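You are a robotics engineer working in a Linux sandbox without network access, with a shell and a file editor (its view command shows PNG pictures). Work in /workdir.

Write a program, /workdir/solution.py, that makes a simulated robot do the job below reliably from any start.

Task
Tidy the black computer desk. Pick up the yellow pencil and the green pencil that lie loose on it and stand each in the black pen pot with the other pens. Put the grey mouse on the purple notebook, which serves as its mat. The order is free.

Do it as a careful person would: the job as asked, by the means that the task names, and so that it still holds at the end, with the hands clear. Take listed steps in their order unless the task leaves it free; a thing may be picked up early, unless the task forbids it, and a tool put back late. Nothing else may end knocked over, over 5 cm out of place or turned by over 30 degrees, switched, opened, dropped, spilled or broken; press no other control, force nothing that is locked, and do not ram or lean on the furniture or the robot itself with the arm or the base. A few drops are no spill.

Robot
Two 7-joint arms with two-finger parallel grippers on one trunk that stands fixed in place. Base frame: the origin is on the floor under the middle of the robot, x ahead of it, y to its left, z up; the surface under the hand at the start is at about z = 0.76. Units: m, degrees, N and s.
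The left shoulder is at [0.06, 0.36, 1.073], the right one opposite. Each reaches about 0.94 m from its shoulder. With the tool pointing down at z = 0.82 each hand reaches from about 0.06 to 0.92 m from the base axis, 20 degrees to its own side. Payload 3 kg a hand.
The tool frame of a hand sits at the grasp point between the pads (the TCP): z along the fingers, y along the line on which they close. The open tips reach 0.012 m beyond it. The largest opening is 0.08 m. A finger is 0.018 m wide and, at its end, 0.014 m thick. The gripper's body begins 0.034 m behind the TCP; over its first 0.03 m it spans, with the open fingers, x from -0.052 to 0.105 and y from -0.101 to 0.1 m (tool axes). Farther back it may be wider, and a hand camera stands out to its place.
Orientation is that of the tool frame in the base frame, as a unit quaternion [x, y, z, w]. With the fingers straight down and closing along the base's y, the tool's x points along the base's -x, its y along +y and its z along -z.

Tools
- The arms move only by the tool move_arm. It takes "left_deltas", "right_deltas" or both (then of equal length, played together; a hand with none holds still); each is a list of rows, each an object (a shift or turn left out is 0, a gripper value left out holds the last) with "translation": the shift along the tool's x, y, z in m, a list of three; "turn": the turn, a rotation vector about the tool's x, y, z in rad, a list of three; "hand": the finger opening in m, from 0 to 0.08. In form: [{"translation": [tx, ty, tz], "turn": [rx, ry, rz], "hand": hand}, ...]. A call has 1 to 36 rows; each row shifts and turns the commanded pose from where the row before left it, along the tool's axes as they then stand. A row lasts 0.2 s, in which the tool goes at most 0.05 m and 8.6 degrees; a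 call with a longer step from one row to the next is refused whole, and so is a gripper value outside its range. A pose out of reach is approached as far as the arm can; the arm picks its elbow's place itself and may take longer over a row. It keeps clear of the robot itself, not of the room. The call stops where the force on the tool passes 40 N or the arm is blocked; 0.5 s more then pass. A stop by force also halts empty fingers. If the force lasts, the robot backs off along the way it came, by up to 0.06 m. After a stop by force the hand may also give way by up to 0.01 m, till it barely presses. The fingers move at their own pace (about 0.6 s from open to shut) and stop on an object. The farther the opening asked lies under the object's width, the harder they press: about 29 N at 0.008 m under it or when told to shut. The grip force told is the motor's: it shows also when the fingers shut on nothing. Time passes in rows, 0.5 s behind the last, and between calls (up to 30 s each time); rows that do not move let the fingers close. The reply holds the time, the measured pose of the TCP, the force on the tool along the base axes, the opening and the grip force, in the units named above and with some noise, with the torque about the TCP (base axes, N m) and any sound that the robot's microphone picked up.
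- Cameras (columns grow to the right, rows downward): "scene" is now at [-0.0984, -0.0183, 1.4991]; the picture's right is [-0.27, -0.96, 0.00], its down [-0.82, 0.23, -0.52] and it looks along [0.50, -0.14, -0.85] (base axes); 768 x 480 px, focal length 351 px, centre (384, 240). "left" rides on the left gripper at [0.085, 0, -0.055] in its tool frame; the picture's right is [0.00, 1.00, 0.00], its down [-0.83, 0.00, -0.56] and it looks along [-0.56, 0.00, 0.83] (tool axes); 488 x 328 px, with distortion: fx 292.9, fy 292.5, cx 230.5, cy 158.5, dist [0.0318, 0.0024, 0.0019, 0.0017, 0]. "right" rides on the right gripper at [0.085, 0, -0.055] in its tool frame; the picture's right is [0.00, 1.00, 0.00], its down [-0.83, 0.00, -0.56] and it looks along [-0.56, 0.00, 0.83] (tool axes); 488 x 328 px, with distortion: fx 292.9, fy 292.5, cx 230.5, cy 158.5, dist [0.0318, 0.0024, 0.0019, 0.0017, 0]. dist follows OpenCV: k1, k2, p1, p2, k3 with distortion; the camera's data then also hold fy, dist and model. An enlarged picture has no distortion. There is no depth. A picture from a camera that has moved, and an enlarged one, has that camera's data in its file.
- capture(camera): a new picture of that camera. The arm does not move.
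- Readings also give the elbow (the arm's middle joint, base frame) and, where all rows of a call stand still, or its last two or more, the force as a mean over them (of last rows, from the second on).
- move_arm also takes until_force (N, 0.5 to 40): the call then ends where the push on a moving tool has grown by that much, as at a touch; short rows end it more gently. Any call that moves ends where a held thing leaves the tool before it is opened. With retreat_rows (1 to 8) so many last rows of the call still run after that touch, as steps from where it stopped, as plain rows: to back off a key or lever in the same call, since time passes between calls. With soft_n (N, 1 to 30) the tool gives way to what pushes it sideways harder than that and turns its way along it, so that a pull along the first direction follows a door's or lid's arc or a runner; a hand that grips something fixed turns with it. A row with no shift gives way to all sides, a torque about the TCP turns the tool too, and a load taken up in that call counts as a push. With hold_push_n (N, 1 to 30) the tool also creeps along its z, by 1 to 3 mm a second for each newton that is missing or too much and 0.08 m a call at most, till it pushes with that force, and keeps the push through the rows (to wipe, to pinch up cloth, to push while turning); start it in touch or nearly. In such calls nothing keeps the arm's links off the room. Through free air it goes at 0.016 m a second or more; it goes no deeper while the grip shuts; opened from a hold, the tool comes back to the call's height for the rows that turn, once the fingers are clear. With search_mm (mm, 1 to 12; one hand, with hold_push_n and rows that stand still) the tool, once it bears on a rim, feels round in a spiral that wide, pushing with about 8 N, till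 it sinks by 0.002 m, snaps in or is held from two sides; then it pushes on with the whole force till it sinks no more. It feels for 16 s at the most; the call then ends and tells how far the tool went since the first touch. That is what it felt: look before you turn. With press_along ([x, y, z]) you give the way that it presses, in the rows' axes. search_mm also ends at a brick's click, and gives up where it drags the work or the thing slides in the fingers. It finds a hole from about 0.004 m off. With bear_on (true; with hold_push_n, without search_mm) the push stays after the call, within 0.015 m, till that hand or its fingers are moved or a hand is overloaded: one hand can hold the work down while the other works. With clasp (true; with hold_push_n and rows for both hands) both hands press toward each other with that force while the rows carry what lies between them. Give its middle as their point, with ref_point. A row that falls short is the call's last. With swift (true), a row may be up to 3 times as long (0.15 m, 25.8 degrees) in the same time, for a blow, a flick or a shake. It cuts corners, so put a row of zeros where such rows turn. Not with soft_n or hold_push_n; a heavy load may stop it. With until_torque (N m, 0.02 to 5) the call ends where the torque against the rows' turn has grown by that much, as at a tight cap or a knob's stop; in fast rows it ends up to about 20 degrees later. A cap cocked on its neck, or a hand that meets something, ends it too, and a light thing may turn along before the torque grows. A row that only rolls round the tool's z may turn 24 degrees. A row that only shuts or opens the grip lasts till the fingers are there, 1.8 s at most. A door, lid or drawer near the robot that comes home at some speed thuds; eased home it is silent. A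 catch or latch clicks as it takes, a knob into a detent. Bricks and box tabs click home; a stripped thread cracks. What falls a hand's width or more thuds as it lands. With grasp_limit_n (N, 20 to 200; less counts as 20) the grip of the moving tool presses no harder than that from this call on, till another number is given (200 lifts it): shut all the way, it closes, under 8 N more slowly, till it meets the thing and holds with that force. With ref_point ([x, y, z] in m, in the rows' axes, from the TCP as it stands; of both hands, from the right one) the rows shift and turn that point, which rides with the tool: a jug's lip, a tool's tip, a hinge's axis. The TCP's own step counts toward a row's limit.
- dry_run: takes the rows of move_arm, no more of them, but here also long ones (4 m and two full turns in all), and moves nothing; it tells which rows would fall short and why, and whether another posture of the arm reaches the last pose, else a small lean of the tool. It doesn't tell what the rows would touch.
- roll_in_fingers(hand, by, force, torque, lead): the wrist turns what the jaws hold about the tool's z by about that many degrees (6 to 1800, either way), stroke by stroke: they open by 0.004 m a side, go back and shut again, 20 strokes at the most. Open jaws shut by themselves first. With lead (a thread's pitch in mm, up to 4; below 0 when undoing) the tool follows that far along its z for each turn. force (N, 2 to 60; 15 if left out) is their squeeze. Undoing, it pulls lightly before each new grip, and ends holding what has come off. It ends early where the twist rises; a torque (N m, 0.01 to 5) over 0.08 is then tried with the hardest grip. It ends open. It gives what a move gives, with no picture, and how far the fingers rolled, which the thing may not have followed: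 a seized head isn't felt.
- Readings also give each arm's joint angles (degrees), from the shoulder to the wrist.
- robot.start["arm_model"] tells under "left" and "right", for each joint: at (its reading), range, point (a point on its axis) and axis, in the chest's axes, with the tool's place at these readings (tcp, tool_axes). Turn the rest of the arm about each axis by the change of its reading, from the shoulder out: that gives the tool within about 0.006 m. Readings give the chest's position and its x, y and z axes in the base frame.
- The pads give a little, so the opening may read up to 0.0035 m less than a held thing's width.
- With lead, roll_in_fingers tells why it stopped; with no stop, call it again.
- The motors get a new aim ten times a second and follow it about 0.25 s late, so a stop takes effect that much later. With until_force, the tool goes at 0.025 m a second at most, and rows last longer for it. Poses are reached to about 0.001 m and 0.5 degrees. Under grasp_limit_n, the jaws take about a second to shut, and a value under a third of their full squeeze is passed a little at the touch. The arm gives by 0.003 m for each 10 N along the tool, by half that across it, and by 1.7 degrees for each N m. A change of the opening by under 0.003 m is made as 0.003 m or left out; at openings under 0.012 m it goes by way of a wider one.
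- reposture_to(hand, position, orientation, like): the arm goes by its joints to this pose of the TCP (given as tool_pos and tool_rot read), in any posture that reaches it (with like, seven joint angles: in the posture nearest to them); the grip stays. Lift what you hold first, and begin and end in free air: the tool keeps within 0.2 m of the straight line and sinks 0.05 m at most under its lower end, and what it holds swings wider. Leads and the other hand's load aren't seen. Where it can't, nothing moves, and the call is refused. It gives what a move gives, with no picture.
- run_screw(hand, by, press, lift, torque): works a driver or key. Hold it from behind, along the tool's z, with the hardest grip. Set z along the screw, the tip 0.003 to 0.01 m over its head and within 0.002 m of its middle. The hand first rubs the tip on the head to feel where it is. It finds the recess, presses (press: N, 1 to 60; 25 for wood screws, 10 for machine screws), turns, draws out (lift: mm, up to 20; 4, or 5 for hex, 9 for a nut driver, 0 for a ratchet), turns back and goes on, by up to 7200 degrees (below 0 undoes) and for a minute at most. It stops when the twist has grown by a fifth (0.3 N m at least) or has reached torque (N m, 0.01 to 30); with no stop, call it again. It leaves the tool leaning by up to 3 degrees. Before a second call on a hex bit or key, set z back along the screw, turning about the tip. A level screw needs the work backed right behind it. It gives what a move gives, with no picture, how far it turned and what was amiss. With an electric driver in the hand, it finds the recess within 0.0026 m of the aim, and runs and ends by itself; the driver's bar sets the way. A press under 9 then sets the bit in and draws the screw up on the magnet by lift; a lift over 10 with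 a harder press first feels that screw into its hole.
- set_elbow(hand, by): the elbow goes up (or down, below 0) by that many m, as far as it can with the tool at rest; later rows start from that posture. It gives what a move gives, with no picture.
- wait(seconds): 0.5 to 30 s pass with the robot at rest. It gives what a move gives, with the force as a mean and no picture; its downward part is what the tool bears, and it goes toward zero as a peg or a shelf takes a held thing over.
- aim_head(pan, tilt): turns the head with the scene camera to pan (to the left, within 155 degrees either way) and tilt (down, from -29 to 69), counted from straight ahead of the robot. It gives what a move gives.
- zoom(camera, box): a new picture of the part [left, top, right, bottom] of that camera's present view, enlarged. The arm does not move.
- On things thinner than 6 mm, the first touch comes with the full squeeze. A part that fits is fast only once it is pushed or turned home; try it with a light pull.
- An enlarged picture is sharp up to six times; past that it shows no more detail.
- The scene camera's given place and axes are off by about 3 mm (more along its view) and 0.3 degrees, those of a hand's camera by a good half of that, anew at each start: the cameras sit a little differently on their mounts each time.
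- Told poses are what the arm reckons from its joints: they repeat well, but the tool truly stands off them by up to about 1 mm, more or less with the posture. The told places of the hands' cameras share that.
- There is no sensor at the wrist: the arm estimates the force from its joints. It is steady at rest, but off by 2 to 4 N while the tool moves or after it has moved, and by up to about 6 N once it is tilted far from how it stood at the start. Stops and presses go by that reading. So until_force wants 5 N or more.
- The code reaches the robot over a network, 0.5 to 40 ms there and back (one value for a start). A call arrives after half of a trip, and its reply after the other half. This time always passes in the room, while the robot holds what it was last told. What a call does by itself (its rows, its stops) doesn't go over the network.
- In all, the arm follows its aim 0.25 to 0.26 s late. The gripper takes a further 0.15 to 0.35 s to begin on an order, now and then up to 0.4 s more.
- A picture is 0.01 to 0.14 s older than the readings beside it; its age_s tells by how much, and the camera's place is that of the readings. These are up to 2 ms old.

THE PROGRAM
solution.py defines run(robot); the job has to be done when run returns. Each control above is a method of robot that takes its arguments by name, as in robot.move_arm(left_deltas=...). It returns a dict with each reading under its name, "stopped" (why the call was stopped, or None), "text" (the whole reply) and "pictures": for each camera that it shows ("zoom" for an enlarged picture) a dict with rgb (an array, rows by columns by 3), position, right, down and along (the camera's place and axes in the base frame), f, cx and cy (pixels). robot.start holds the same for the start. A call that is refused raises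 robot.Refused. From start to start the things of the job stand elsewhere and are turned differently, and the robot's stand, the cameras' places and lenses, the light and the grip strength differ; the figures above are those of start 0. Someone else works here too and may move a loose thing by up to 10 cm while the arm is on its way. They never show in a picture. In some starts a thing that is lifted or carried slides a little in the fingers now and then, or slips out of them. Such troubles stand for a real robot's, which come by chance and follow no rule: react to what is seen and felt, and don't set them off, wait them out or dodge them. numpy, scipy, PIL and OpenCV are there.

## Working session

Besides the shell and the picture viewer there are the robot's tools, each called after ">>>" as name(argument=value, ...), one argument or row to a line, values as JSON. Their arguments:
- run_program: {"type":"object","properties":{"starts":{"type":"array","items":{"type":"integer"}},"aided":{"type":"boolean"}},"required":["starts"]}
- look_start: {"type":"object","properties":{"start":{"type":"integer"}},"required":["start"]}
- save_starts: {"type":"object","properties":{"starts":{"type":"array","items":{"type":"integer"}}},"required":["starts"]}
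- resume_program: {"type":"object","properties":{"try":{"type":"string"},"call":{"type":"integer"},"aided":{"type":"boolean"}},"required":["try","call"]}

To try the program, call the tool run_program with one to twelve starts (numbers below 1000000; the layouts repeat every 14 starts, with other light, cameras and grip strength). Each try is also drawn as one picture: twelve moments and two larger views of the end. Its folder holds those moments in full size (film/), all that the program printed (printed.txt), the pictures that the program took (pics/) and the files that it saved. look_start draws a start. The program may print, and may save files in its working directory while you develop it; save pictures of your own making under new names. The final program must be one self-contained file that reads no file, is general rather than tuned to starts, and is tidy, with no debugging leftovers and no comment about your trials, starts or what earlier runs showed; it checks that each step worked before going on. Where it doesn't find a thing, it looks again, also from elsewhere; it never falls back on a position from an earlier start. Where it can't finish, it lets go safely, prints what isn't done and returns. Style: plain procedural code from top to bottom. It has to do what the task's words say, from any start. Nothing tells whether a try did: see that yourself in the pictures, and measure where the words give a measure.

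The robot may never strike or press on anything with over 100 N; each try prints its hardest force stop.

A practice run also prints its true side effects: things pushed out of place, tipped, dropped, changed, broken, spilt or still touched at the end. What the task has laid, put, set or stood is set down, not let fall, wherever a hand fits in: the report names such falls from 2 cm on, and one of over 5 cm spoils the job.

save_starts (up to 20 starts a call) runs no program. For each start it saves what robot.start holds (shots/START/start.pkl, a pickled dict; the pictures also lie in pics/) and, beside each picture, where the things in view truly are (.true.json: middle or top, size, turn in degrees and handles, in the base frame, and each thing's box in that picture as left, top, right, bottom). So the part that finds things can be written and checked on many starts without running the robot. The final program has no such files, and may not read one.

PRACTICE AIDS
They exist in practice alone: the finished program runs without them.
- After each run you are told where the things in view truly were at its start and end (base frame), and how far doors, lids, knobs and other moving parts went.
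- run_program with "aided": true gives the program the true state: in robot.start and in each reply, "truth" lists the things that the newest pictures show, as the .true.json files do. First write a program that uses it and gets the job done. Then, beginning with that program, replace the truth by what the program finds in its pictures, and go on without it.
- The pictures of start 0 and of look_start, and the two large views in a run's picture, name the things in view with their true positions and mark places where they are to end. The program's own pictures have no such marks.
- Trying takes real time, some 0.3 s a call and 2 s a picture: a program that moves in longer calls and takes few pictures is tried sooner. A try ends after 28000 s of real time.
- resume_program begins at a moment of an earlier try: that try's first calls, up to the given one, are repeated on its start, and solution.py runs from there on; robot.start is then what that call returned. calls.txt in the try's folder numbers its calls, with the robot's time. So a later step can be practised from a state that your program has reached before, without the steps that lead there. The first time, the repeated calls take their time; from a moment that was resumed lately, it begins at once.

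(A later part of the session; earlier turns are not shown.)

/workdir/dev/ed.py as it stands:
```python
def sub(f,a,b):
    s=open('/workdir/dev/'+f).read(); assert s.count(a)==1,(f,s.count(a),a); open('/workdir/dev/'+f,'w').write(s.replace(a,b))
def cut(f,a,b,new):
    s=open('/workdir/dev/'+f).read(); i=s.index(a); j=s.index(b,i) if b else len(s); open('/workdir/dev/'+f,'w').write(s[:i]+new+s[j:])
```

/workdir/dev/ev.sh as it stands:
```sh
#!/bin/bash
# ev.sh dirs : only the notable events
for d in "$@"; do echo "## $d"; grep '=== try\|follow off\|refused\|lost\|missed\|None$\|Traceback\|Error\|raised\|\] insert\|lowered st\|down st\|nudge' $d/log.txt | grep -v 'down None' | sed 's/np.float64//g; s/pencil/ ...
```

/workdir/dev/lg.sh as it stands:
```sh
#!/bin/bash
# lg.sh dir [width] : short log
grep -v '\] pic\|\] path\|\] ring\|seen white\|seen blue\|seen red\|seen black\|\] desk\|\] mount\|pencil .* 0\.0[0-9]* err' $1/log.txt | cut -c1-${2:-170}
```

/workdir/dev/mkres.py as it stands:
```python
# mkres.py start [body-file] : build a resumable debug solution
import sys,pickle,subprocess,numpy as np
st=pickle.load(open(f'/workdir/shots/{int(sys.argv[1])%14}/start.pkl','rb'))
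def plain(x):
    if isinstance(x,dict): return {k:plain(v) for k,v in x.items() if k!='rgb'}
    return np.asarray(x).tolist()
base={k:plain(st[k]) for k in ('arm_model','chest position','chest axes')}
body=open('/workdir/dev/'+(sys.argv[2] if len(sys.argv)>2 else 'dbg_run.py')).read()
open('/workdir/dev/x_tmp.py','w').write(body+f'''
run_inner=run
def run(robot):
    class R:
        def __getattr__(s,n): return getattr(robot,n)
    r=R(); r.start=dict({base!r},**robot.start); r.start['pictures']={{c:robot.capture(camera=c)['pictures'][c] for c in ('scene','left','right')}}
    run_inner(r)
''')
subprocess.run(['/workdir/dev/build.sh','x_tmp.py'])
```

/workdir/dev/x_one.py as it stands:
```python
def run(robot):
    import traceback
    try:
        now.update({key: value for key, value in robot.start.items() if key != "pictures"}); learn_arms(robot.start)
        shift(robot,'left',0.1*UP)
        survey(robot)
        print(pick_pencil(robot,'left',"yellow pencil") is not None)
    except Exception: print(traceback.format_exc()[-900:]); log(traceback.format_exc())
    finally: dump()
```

```bash
cd /workdir; dev/lg.sh runs/020_start3 140 | tail -n +8 | head -30
```

```text
[124] seen green pencil [0.542 0.382 0.764] 0 err [-2 -8  0] yaw 0 tilt 0
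[130] seen yellow pencil [0.4   0.067 0.764] 0 err [1 0 0] yaw 0 tilt 18
[130] lies 0.137 0.0083
[133] nudge 15 0.07
[139] touch 6 stopped in row 12 (left hand): the force [0.1 0.2 2.6] [0.3, 0.5, 0.1]
[146] seen yellow pencil [0.39  0.068 0.764] 0 err [2 1 0] yaw 0 tilt 180
[146] lies 0.1365 0.019
[151] seen yellow pencil [0.389 0.066 0.764] 0 err [ 1 -1  0] yaw 0 tilt 180
[151] grasp 3 3.68 3.68
[155] touch 6 stopped in row 12 (left hand): the force [ 0.5 -0.7  7.1] [0.2, 0.0, -0.4]
[157] touch 9 None [-0.1  0.5  2.1] [-0.7, 0.8, 4.6]
[158] shut 0.0068 25.9
```

```bash
cd /workdir
dev/build.sh
```

```text
1850 ../solution.py
```

>>> run_program(
  starts=[1,2,5,8,9,10,11,12],
  aided=true,
)

```text
start 1: the program ran to its end; ended at 461 s after 325 calls; force stops 0; side effects: none; picture: runs/021_start1/film.png
truly, at the start (base frame, m): pencil middle [0.325, -0.084, 0.764], turned -90.0 degrees; pen pot middle [0.56, -0.094, 0.809], turned 180.0 degrees; pencil middle [0.365, 0.263, 0.764], turned 177.0 degrees; computer mouse middle [0.555, -0.41, 0.779], turned 115.0 degrees; notebook middle [0.699, 0.194, 0.766], turned -68.0 degrees; pen middle [0.573, -0.119, 0.835], turned 116.0 degrees; pen middle [0.532, -0.093, 0.835], turned 2.0 degrees; pen middle [0.545, -0.07, 0.835], turned -60.0 degrees; marker pen middle [0.577, -0.096, 0.831], turned -73.0 degrees; keyboard middle [0.43, -0.034, 0.773], turned -90.0 degrees
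truly, at the end (base frame, m): pencil middle [0.553, -0.108, 0.834], turned 62.0 degrees; pen pot middle [0.56, -0.094, 0.809], turned 180.0 degrees; pencil middle [0.537, -0.075, 0.848], turned -44.0 degrees; computer mouse middle [0.701, 0.19, 0.792], turned 111.0 degrees; notebook middle [0.699, 0.194, 0.766], turned -68.0 degrees
All done.

start 2: the program ran to its end; ended at 301 s after 231 calls; force stops 0; side effects: none; picture: runs/021_start2/film.png
truly, at the start (base frame, m): pencil middle [0.275, -0.127, 0.764], turned -90.0 degrees; pen pot middle [0.529, -0.043, 0.809], turned -17.0 degrees; pencil middle [0.35, 0.273, 0.764], turned 67.0 degrees; computer mouse middle [0.367, -0.388, 0.779], turned -12.0 degrees; notebook middle [0.618, 0.228, 0.766], turned -130.0 degrees; pen middle [0.537, -0.071, 0.835], turned 103.0 degrees; pen middle [0.556, -0.052, 0.835], turned 165.0 degrees; marker pen middle [0.514, -0.036, 0.831], turned 90.0 degrees; pen middle [0.523, -0.016, 0.835], turned -81.0 degrees; keyboard middle [0.38, -0.077, 0.773], turned -90.0 degrees
truly, at the end (base frame, m): pencil middle [0.518, -0.054, 0.835], turned 46.0 degrees; pen pot middle [0.529, -0.043, 0.809], turned -17.0 degrees; pencil middle [0.524, -0.061, 0.836], turned 43.0 degrees; computer mouse middle [0.616, 0.224, 0.792], turned 70.0 degrees; notebook middle [0.618, 0.228, 0.766], turned -130.0 degrees
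All done.

start 5: the program ran to its end; ended at 929 s after 624 calls; force stops 0; side effects: none; picture: runs/021_start5/film.png
truly, at the start (base frame, m): pencil middle [0.344, -0.479, 0.764], turned 55.0 degrees; pen pot middle [0.462, -0.684, 0.809], turned 135.0 degrees; pencil middle [0.68, -0.416, 0.764], turned -29.0 degrees; notebook middle [0.698, -0.689, 0.766], turned 34.0 degrees; pen middle [0.443, -0.663, 0.835], turned -43.0 degrees; pen middle [0.468, -0.656, 0.835], turned -105.0 degrees; keyboard middle [0.412, -0.549, 0.773], turned -135.0 degrees; pen middle [0.454, -0.711, 0.835], turned 71.0 degrees; marker pen middle [0.472, -0.697, 0.831], turned -118.0 degrees
truly, at the end (base frame, m): pencil middle [0.432, -0.688, 0.848], turned -177.0 degrees; pen pot middle [0.462, -0.684, 0.809], turned 135.0 degrees; pencil middle [0.433, -0.695, 0.849], turned -180.0 degrees; computer mouse middle [0.156, -0.727, 0.779], turned 2.0 degrees; notebook middle [0.698, -0.689, 0.766], turned 34.0 degrees; keyboard middle [0.412, -0.549, 0.773], turned -135.0 degrees; pen middle [0.468, -0.656, 0.834], turned -105.0 degrees; pen middle [0.443, -0.663, 0.835], turned -43.0 degrees
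Not done: the mouse is not on the notebook.

start 8: the program ran to its end; ended at 377 s after 277 calls; force stops 0; side effects: none; picture: runs/021_start8/film.png
truly, at the start (base frame, m): pencil middle [0.32, -0.101, 0.764], turned -96.0 degrees; pen pot middle [0.56, -0.186, 0.809], turned 180.0 degrees; pencil middle [0.525, 0.209, 0.764], turned 77.0 degrees; computer mouse middle [0.409, -0.475, 0.779], turned 35.0 degrees; notebook middle [0.691, 0.176, 0.766], turned -164.0 degrees; pen middle [0.532, -0.185, 0.835], turned 1.0 degrees; pen middle [0.573, -0.211, 0.835], turned 116.0 degrees; pen middle [0.544, -0.162, 0.835], turned -61.0 degrees; marker pen middle [0.576, -0.188, 0.831], turned -74.0 degrees; keyboard middle [0.43, -0.126, 0.773], turned -90.0 degrees
truly, at the end (base frame, m): pencil middle [0.536, -0.178, 0.842], turned 3.0 degrees; pen pot middle [0.56, -0.186, 0.809], turned 180.0 degrees; pencil middle [0.552, -0.199, 0.834], turned 60.0 degrees; computer mouse middle [0.68, 0.174, 0.792], turned -40.0 degrees; notebook middle [0.691, 0.176, 0.766], turned -164.0 degrees
All done.

start 9: the program ran to its end; ended at 347 s after 272 calls; force stops 0; side effects: none; picture: runs/021_start9/film.png
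truly, at the start (base frame, m): pencil middle [0.361, -0.263, 0.764], turned 90.0 degrees; pen pot middle [0.61, -0.152, 0.809], turned -180.0 degrees; pencil middle [0.641, 0.272, 0.764], turned 163.0 degrees; computer mouse middle [0.61, -0.445, 0.779], turned 133.0 degrees; notebook middle [0.698, 0.042, 0.766], turned 106.0 degrees; pen middle [0.623, -0.177, 0.835], turned 116.0 degrees; pen middle [0.582, -0.151, 0.835], turned 1.0 degrees; pen middle [0.595, -0.128, 0.835], turned -61.0 degrees; marker pen middle [0.626, -0.154, 0.831], turned -74.0 degrees; keyboard middle [0.48, -0.092, 0.773], turned -90.0 degrees
truly, at the end (base frame, m): pencil middle [0.605, -0.124, 0.845], turned -46.0 degrees; pen pot middle [0.61, -0.152, 0.809], turned 180.0 degrees; pencil middle [0.595, -0.179, 0.848], turned 68.0 degrees; computer mouse middle [0.671, 0.036, 0.792], turned 88.0 degrees; notebook middle [0.698, 0.042, 0.766], turned 106.0 degrees
All done.

start 10: the program ran to its end; ended at 396 s after 297 calls; force stops 0; side effects: none; picture: runs/021_start10/film.png
truly, at the start (base frame, m): pencil middle [0.375, -0.2, 0.764], turned -90.0 degrees; pen pot middle [0.609, -0.28, 0.809], turned -16.0 degrees; pencil middle [0.538, 0.197, 0.764], turned 23.0 degrees; computer mouse middle [0.634, -0.479, 0.779], turned 116.0 degrees; notebook middle [0.812, 0.098, 0.766], turned 90.0 degrees; pen middle [0.617, -0.307, 0.835], turned 104.0 degrees; pen middle [0.603, -0.253, 0.835], turned -80.0 degrees; pen middle [0.636, -0.288, 0.835], turned 166.0 degrees; marker pen middle [0.594, -0.273, 0.831], turned 91.0 degrees; keyboard middle [0.48, -0.15, 0.773], turned -90.0 degrees
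truly, at the end (base frame, m): pencil middle [0.587, -0.302, 0.849], turned 17.0 degrees; pen pot middle [0.609, -0.28, 0.809], turned -16.0 degrees; pencil middle [0.62, -0.269, 0.835], turned -140.0 degrees; computer mouse middle [0.811, 0.104, 0.792], turned -108.0 degrees; notebook middle [0.812, 0.098, 0.766], turned 90.0 degrees
All done.

start 11: the program ran to its end; ended at 344 s after 260 calls; force stops 0; side effects: none; picture: runs/021_start11/film.png
truly, at the start (base frame, m): pencil middle [0.325, -0.207, 0.764], turned -90.0 degrees; pen pot middle [0.594, -0.078, 0.809], turned -143.0 degrees; pencil middle [0.539, 0.155, 0.764], turned -91.0 degrees; computer mouse middle [0.589, -0.462, 0.779], turned 88.0 degrees; notebook middle [0.68, 0.195, 0.766], turned -26.0 degrees; pen middle [0.571, -0.095, 0.835], turned 39.0 degrees; pen middle [0.62, -0.09, 0.835], turned 153.0 degrees; pen middle [0.567, -0.068, 0.835], turned -23.0 degrees; marker pen middle [0.608, -0.07, 0.831], turned -36.0 degrees; keyboard middle [0.43, -0.157, 0.773], turned -90.0 degrees
truly, at the end (base frame, m): pencil middle [0.592, -0.109, 0.849], turned 84.0 degrees; pen pot middle [0.594, -0.078, 0.809], turned -143.0 degrees; pencil middle [0.588, -0.047, 0.849], turned 118.0 degrees; computer mouse middle [0.685, 0.191, 0.792], turned 92.0 degrees; notebook middle [0.68, 0.195, 0.766], turned -26.0 degrees
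All done.

start 12: the program ran to its end; ended at 424 s after 317 calls; force stops 0; side effects: none; picture: runs/021_start12/film.png
truly, at the start (base frame, m): pencil middle [0.373, -0.062, 0.764], turned -82.0 degrees; pen pot middle [0.663, -0.102, 0.809], turned 160.0 degrees; pencil middle [0.47, 0.237, 0.764], turned 180.0 degrees; computer mouse middle [0.43, -0.532, 0.779], turned 170.0 degrees; notebook middle [0.75, 0.162, 0.766], turned 95.0 degrees; pen middle [0.667, -0.13, 0.835], turned 96.0 degrees; pen middle [0.637, -0.091, 0.835], turned -18.0 degrees; marker pen middle [0.678, -0.11, 0.831], turned -94.0 degrees; pen middle [0.657, -0.074, 0.835], turned -80.0 degrees
truly, at the end (base frame, m): pencil middle [0.668, -0.074, 0.846], turned -68.0 degrees; pen pot middle [0.663, -0.102, 0.809], turned 160.0 degrees; pencil middle [0.642, -0.099, 0.837], turned -55.0 degrees; computer mouse middle [0.747, 0.163, 0.792], turned -84.0 degrees; notebook middle [0.75, 0.162, 0.766], turned 95.0 degrees
All done.
```

```bash
cd /workdir; sed -i "s/|\\\\] insert\\\\|/|STOP\\\\|/; s/grep -v 'down None'/grep -v 'down None\\\\|notebook fit'/" dev/ev.sh; cat dev/ev.sh; dev/ev.sh runs/021_*
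```

```text
#!/bin/bash
# ev.sh dirs : only the notable events
for d in "$@"; do echo "## $d"; grep '=== try\|follow off\|refused\|lost\|missed\|None$\|Traceback\|Error\|raised\|STOP\|lowered st\|down st\|nudge' $d/log.txt | grep -v 'down None\|notebook fit' | sed 's/np.float64//g; s/pencil//; s/stopped (\(.\)[a-z]* hand): the/\1/' | cut -c1-${W:-110} | awk '{t=$1; $1=""; if($0==p){n++} else {if(n)printf " x%d",n+1; n=0; printf "%s%s%s",(/===/?"\n":" "),t,$0} p=$0} END{print ""}'; done
## runs/021_start1
 [8] seen green None
[8] === try yellow
[108] === try green [160] STOP call l held thing left the tool; the commanded pose is now the measured one [array([0.466, 0.236, 0 [160] follow off [ 20. 16. -4. 144. 12. 30. -1.] [ 18.1 16.2 -1.6 144.2 10.7 29.8 0. ] l held thing
[184] === try green
[264] === try mouse [321] STOP call r held thing left the tool; the commanded pose is now the measured one [array([0.386, 0.409, 1 [321] follow off [ 17. 18. -1. 142. 85. 2. -92.] [ 14.4 17.7 2.4 142.2 84.3 1.8 -91.9] r held thing
[321] === try mouse
## runs/021_start10
 [8] seen green None
[8] === try yellow
[109] === try green
[234] === try mouse
## runs/021_start11
 [8] seen green None
[8] === try yellow
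[111] === try green [147] seen green None
[239] === try mouse
## runs/021_start12
 [8] seen green None
[8] === try yellow
[128] === try green [157] STOP call l held thing left the tool; the commanded pose is now the measured one [array([0.555, 0.228, 0 [157] follow off [ 21. 25. -3. 122. -1. 46. 26.] [ 1.380e+01 2.420e+01 1.000e+00 1.263e+02 -1.000e-01
[184] === try green [218] STOP call l held thing left the tool; the commanded pose is now the measured one [array([0.576, 0.185, 0 [218] follow off [ 15. 26. 3. 123. 18. 37. -4.] [ 12.7 25.8 3.9 123.2 15.4 37.8 -1.7] l held thing
[245] === try mouse
[323] === try green [342] raised [0 0]
## runs/021_start2
 [7] seen green None
[7] === try yellow
[121] === try green
[226] === try mouse
## runs/021_start5
 [6] seen keyboard None [6] seen notebook None [6] seen mouse None x2 [6] seen yellow None [6] seen green None [6] seen mouse None [20] seen keyboard None [25] seen notebook None
[30] === try yellow [65] seen yellow None x3
[80] === try yellow
[87] === try green [102] nudge None False x2
[116] === try green [138] nudge None False x2
[151] === try mouse x2 [200] seen mouse None
[234] === try mouse
[289] === try yellow [319] refused [ 71. -31. -102. 162. -69. 34. -16.] it found no way there; nothing moved [319] refused [ 70. -31. -104. 163. -71. 33. -18.] it found no way there; nothing moved [342] refused [ 65. -29. -101. 163. -65. 33. -19.] it found no way there; nothing moved [342] refused [ 65. -30. -101. 163. -66. 34. -18.] it found no way there; nothing moved [342] refused [ 65. -30. -101. 163. -65. 33. -18.] it found no way there; nothing moved
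[375] === try yellow
[483] === try green [542] held None
[573] === try mouse
## runs/021_start8
 [9] seen green None
[9] === try yellow [32] seen yellow None x6
[49] === try yellow [57] seen yellow None x6
[73] === try green [132] held None
[170] === try mouse [207] seen mouse None
[274] === try yellow
## runs/021_start9
 [8] seen green None
[8] === try yellow [45] seen yellow None x2 [58] raised [0 0]
[132] === try green
[217] === try mouse [289] STOP call r held thing left the tool; the commanded pose is now the measured one [array([0.387, 0.409, 1 [289] follow off [ 54. 56. -23. 78. -0. 43. 76.] [ 53.1 55. -22.3 78.5 -0.9 42.6 75.4] r held thing
[289] === try mouse
```

```bash
cd /workdir; ls runs | tail -3; grep -v '\] pic\|ring\|seen [wbr]' runs/021_start5/log.txt | sed 's/np.float64//g' | awk -F'[][]' '$2<330 || ($2>572 && $2<680)' | cut -c1-150 | awk 'NR<=95'
```

```text
021_start5
021_start8
021_start9
[3] desk [ 0.434 -0.847 -0.773] 0.64
[3] path right [((0.2), 0, 1)]
[6] desk [ 0.433 -0.845 -0.798] 0.51
[6] seen keyboard None
[6] notebook fit 0.3 None
[6] seen notebook None
[6] seen mouse None
[6] seen pot [ 0.454 -0.677  0.76 ] 0 err [-8  7] yaw -135 tilt 0
[6] seen mouse None
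[6] seen yellow pencil None
[6] seen green pencil None
[6] seen mouse None
[6] seen yellow pencil [ 0.346 -0.459  0.764] 0 err [ 2 20  0] yaw -180 tilt 0
[6] seen green pencil [ 0.673 -0.412  0.764] 0 err [-7  4  0] yaw 0 tilt 0
[6] path left [((6.5), 0, 8)]
[20] seen keyboard None
[20] path left [((2.6), 0, 1)]
[23] seen keyboard [ 0.417 -0.549  0.76 ] 0.81 err [5 0] yaw 0 tilt 0
[23] path left [((3.9), 0, 1)]
[25] notebook fit 0.19 None
[25] seen notebook None
[25] path left [((2.6), 0, 1)]
[28] notebook fit 0.5 None
[28] seen notebook [ 0.698 -0.68   0.76 ] 0.5 err [0 9] yaw 0 tilt 0
[28] path left [((3.7), 0, 1)]
[30] seen mouse [ 0.175 -0.744  0.76 ] 1.08 err [ 2 -4] yaw 1 tilt 0
[30] === try yellow pencil
[30] arms yellow pencil [((103.05275067317214), 'left'), ((15.366699831874364), 'right')]
[30] path right [((3.8), 0, 6)]
[39] path right [((2.1), 0, 4)]
[44] path right [((1.9), 0, 2)]
[48] path right [((5.2), 0, 5)]
[54] seen yellow pencil [ 0.438 -0.68   0.844] 0.0 err [  94 -201   80] yaw 63 tilt 0
[54] seen green pencil [ 0.469 -0.661  0.849] 0.0 err [ 125 -182   85] yaw 78 tilt 0
[54] seen pot [ 0.462 -0.683  0.76 ] 0 err [0 1] yaw -135 tilt 0
[54] mount right [ 1.5  1.5 -0.4]
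[57] path right [((8.2), 0, 6)]
[65] seen yellow pencil None
[65] path right [((3.2), 0, 4)]
[69] seen yellow pencil None
[69] path right [((4.9), 0, 4)]
[73] seen yellow pencil None
[73] path right [((3.3), 0, 4)]
[78] path left [((3.4), 0, 1)]
[80] seen yellow pencil [ 0.346 -0.481  0.764] 0 err [ 2 -2  0] yaw -0 tilt 0
[80] === try yellow pencil
[80] arms yellow pencil [((107.98347583729495), 'left')]
[80] path left [((4.7), 0, 3)]
[87] === try green pencil
[87] arms green pencil []
[89] path right [((4.4), 0, 6)]
[96] seen green pencil [ 0.68  -0.415  0.764] 0 err [0 1 0] yaw 0 tilt 0
[96] lies 0.1365 0.036
[96] path right [((1.7), 0, 1)]
[98] seen green pencil [ 0.68  -0.415  0.764] 0 err [0 1 0] yaw 0 tilt 0
[98] lies 0.1365 0.0363
[98] path right [((1.7), 0, 1)]
[100] seen green pencil [ 0.68  -0.415  0.764] 0 err [0 1 0] yaw 0 tilt 0
[100] lies 0.1365 0.0358
[102] nudge None False
[104] path right [((1.7), 0, 1)]
[105] seen green pencil [ 0.68  -0.415  0.764] 0 err [0 1 0] yaw 0 tilt 0
[105] lies 0.137 0.036
[105] path right [((1.6), 0, 1)]
[108] seen green pencil [ 0.68  -0.414  0.764] 0 err [0 2 0] yaw 0 tilt 0
[108] lies 0.137 0.0365
[108] path right [((1.7), 0, 1)]
[109] seen green pencil [ 0.68  -0.415  0.764] 0 err [0 1 0] yaw 0 tilt 0
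[109] lies 0.137 0.0359
[111] nudge None False
[113] path right [((1.8), 0, 1)]
[114] seen green pencil [ 0.68  -0.416  0.764] 0 err [0 0 0] yaw 0 tilt 0
[114] lies 0.137 0.0356
[114] path right [((1.7), 0, 1)]
[116] seen green pencil [ 0.68  -0.415  0.764] 0 err [0 1 0] yaw 0 tilt 0
[116] lies 0.137 0.0358
[116] === try green pencil
[116] path right [((2.9), 0, 6)]
[124] arms green pencil []
[125] path right [((4.6), 0, 6)]
[132] seen green pencil [ 0.68  -0.415  0.764] 0 err [0 1 0] yaw 0 tilt 0
[132] lies 0.1365 0.036
[132] path right [((1.6), 0, 1)]
[134] seen green pencil [ 0.68  -0.415  0.764] 0 err [0 1 0] yaw 0 tilt 0
[134] lies 0.137 0.036
[134] path right [((1.7), 0, 1)]
[136] seen green pencil [ 0.68  -0.415  0.764] 0 err [0 1 0] yaw 0 tilt 0
[136] lies 0.137 0.0362
[138] nudge None False
[140] path right [((1.7), 0, 1)]
[141] seen green pencil [ 0.68  -0.415  0.764] 0 err [0 1 0] yaw 0 tilt 0
[141] lies 0.137 0.0358
[141] path right [((1.6), 0, 1)]
[142] seen green pencil [ 0.68  -0.415  0.764] 0 err [0 1 0] yaw 0 tilt 0
[142] lies 0.1365 0.036
```

```bash
cd /workdir; grep '\] pic\|seen yellow' runs/021_start8/log.txt | awk -F'[][]' '$2<75' | cut -c1-70 | tr '\n' ' '; echo; grep '\] pic\|seen yellow\|lies' runs/021_start9/log.txt | awk -F'[][]' '$2>30 && $2<66' | cut -c1-70 | tr '\n' ' '
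```

```text
[5] pic 0 scene  [9] pic 1 scene  [9] pic 2 scene  [9] seen yellow pencil [ 0.319 -0.103  0.764] 0 err [-1 -2  0] yaw 0 t [9] pic 3 scene  [18] pic 4 right  [19] pic 5 right  [26] pic 6 right  [28] pic 7 right  [28] seen yellow pencil [ 0.526 -0.192  0.851] 0.0 err [206 -91  87] y [32] pic 8 right  [32] seen yellow pencil None [34] pic 9 right  [34] seen yellow pencil None [36] pic 10 right  [36] seen yellow pencil None [38] pic 11 right  [38] seen yellow pencil None [44] pic 12 left  [44] seen yellow pencil None [49] pic 13 right  [49] seen yellow pencil None [57] pic 14 right  [57] seen yellow pencil None [59] pic 15 right  [59] seen yellow pencil None [61] pic 16 right  [61] seen yellow pencil None [63] pic 17 right  [63] seen yellow pencil None [68] pic 18 left  [68] seen yellow pencil None [73] pic 19 right  [73] seen yellow pencil None 
[32] pic 7 left  [32] seen yellow pencil [ 0.612 -0.14   0.838] 0.0 err [251 123  74] y [37] pic 8 left  [37] seen yellow pencil [ 0.362 -0.262  0.764] 0 err [1 1 0] yaw 0 til [37] lies 0.137 0.0554 [45] pic 9 left  [45] seen yellow pencil None [52] pic 10 left  [52] seen yellow pencil [ 0.381 -0.167  0.764] 0 err [0 1 0] yaw -0 ti [54] pic 11 left  [54] seen yellow pencil None [56] pic 12 left  [56] seen yellow pencil [ 0.382 -0.173  0.764] 0 err [ 1 -5  0] yaw -0 [56] lies 0.126 0.0356 [58] pic 13 left  [58] seen yellow pencil [ 0.382 -0.173  0.764] 0 err [ 1 -5  0] yaw -0 [62] pic 14 left  [62] seen yellow pencil [ 0.381 -0.168  0.764] 0 err [0 0 0] yaw -0 ti 
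```

```bash
cd /workdir; ls; ls dev runs | head -150; wc -l dev/p*.py
```

```text
__pycache__
dev
mont.py
pics
runs
shots
solution.py
start0
tab.py
v
dev:
base.py
build.sh
cam.py
dbg.py
dbg_run.py
ed.py
ev.sh
kin.py
lg.sh
mkres.py
off.py
p0_head.py
p1_kin.py
p2_move.py
p3_see.py
p4_find.py
p4b_pot.py
p5_look.py
p6_survey.py
p6b_carry.py
p7_pencil.py
p8_mouse.py
p9_run.py
pens.py
plan.py
show.py
sim.py
t1.py
t10.py
t11.py
t12.py
t13.py
t14.py
t15.py
t16.py
t17.py
t18.py
t19.py
t2.py
t3.py
t4.py
t5.py
t6.py
t7.py
t8.py
t9.py
tile.py
x_collect.py
x_grip.py
x_one.py
x_tmp.py

runs:
002_start13
003_start5
005_start0
005_start13
006_start0
007_start0
009_start0
009_start12
009_start5
010_start15
010_start16
010_start17
010_start18
010_start20
010_start21
010_start22
010_start23
010_start24
010_start25
011_start1
012_start2
012_start6
013_start1
013_start2
013_start6
014_start0
014_start3
014_start4
014_start5
014_start6
014_start7
015_start3
016_start3
017_start3
018_start3
019_start3
020_start3
021_start1
021_start10
021_start11
021_start12
021_start2
021_start5
021_start8
021_start9
  129 dev/p0_head.py
  312 dev/p1_kin.py
  127 dev/p2_move.py
  119 dev/p3_see.py
  299 dev/p4_find.py
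   93 dev/p4b_pot.py
  100 dev/p5_look.py
  141 dev/p6_survey.py
   68 dev/p6b_carry.py
  270 dev/p7_pencil.py
  137 dev/p8_mouse.py
   22 dev/p9_run.py
   10 dev/pens.py
   21 dev/plan.py
 1848 total
```

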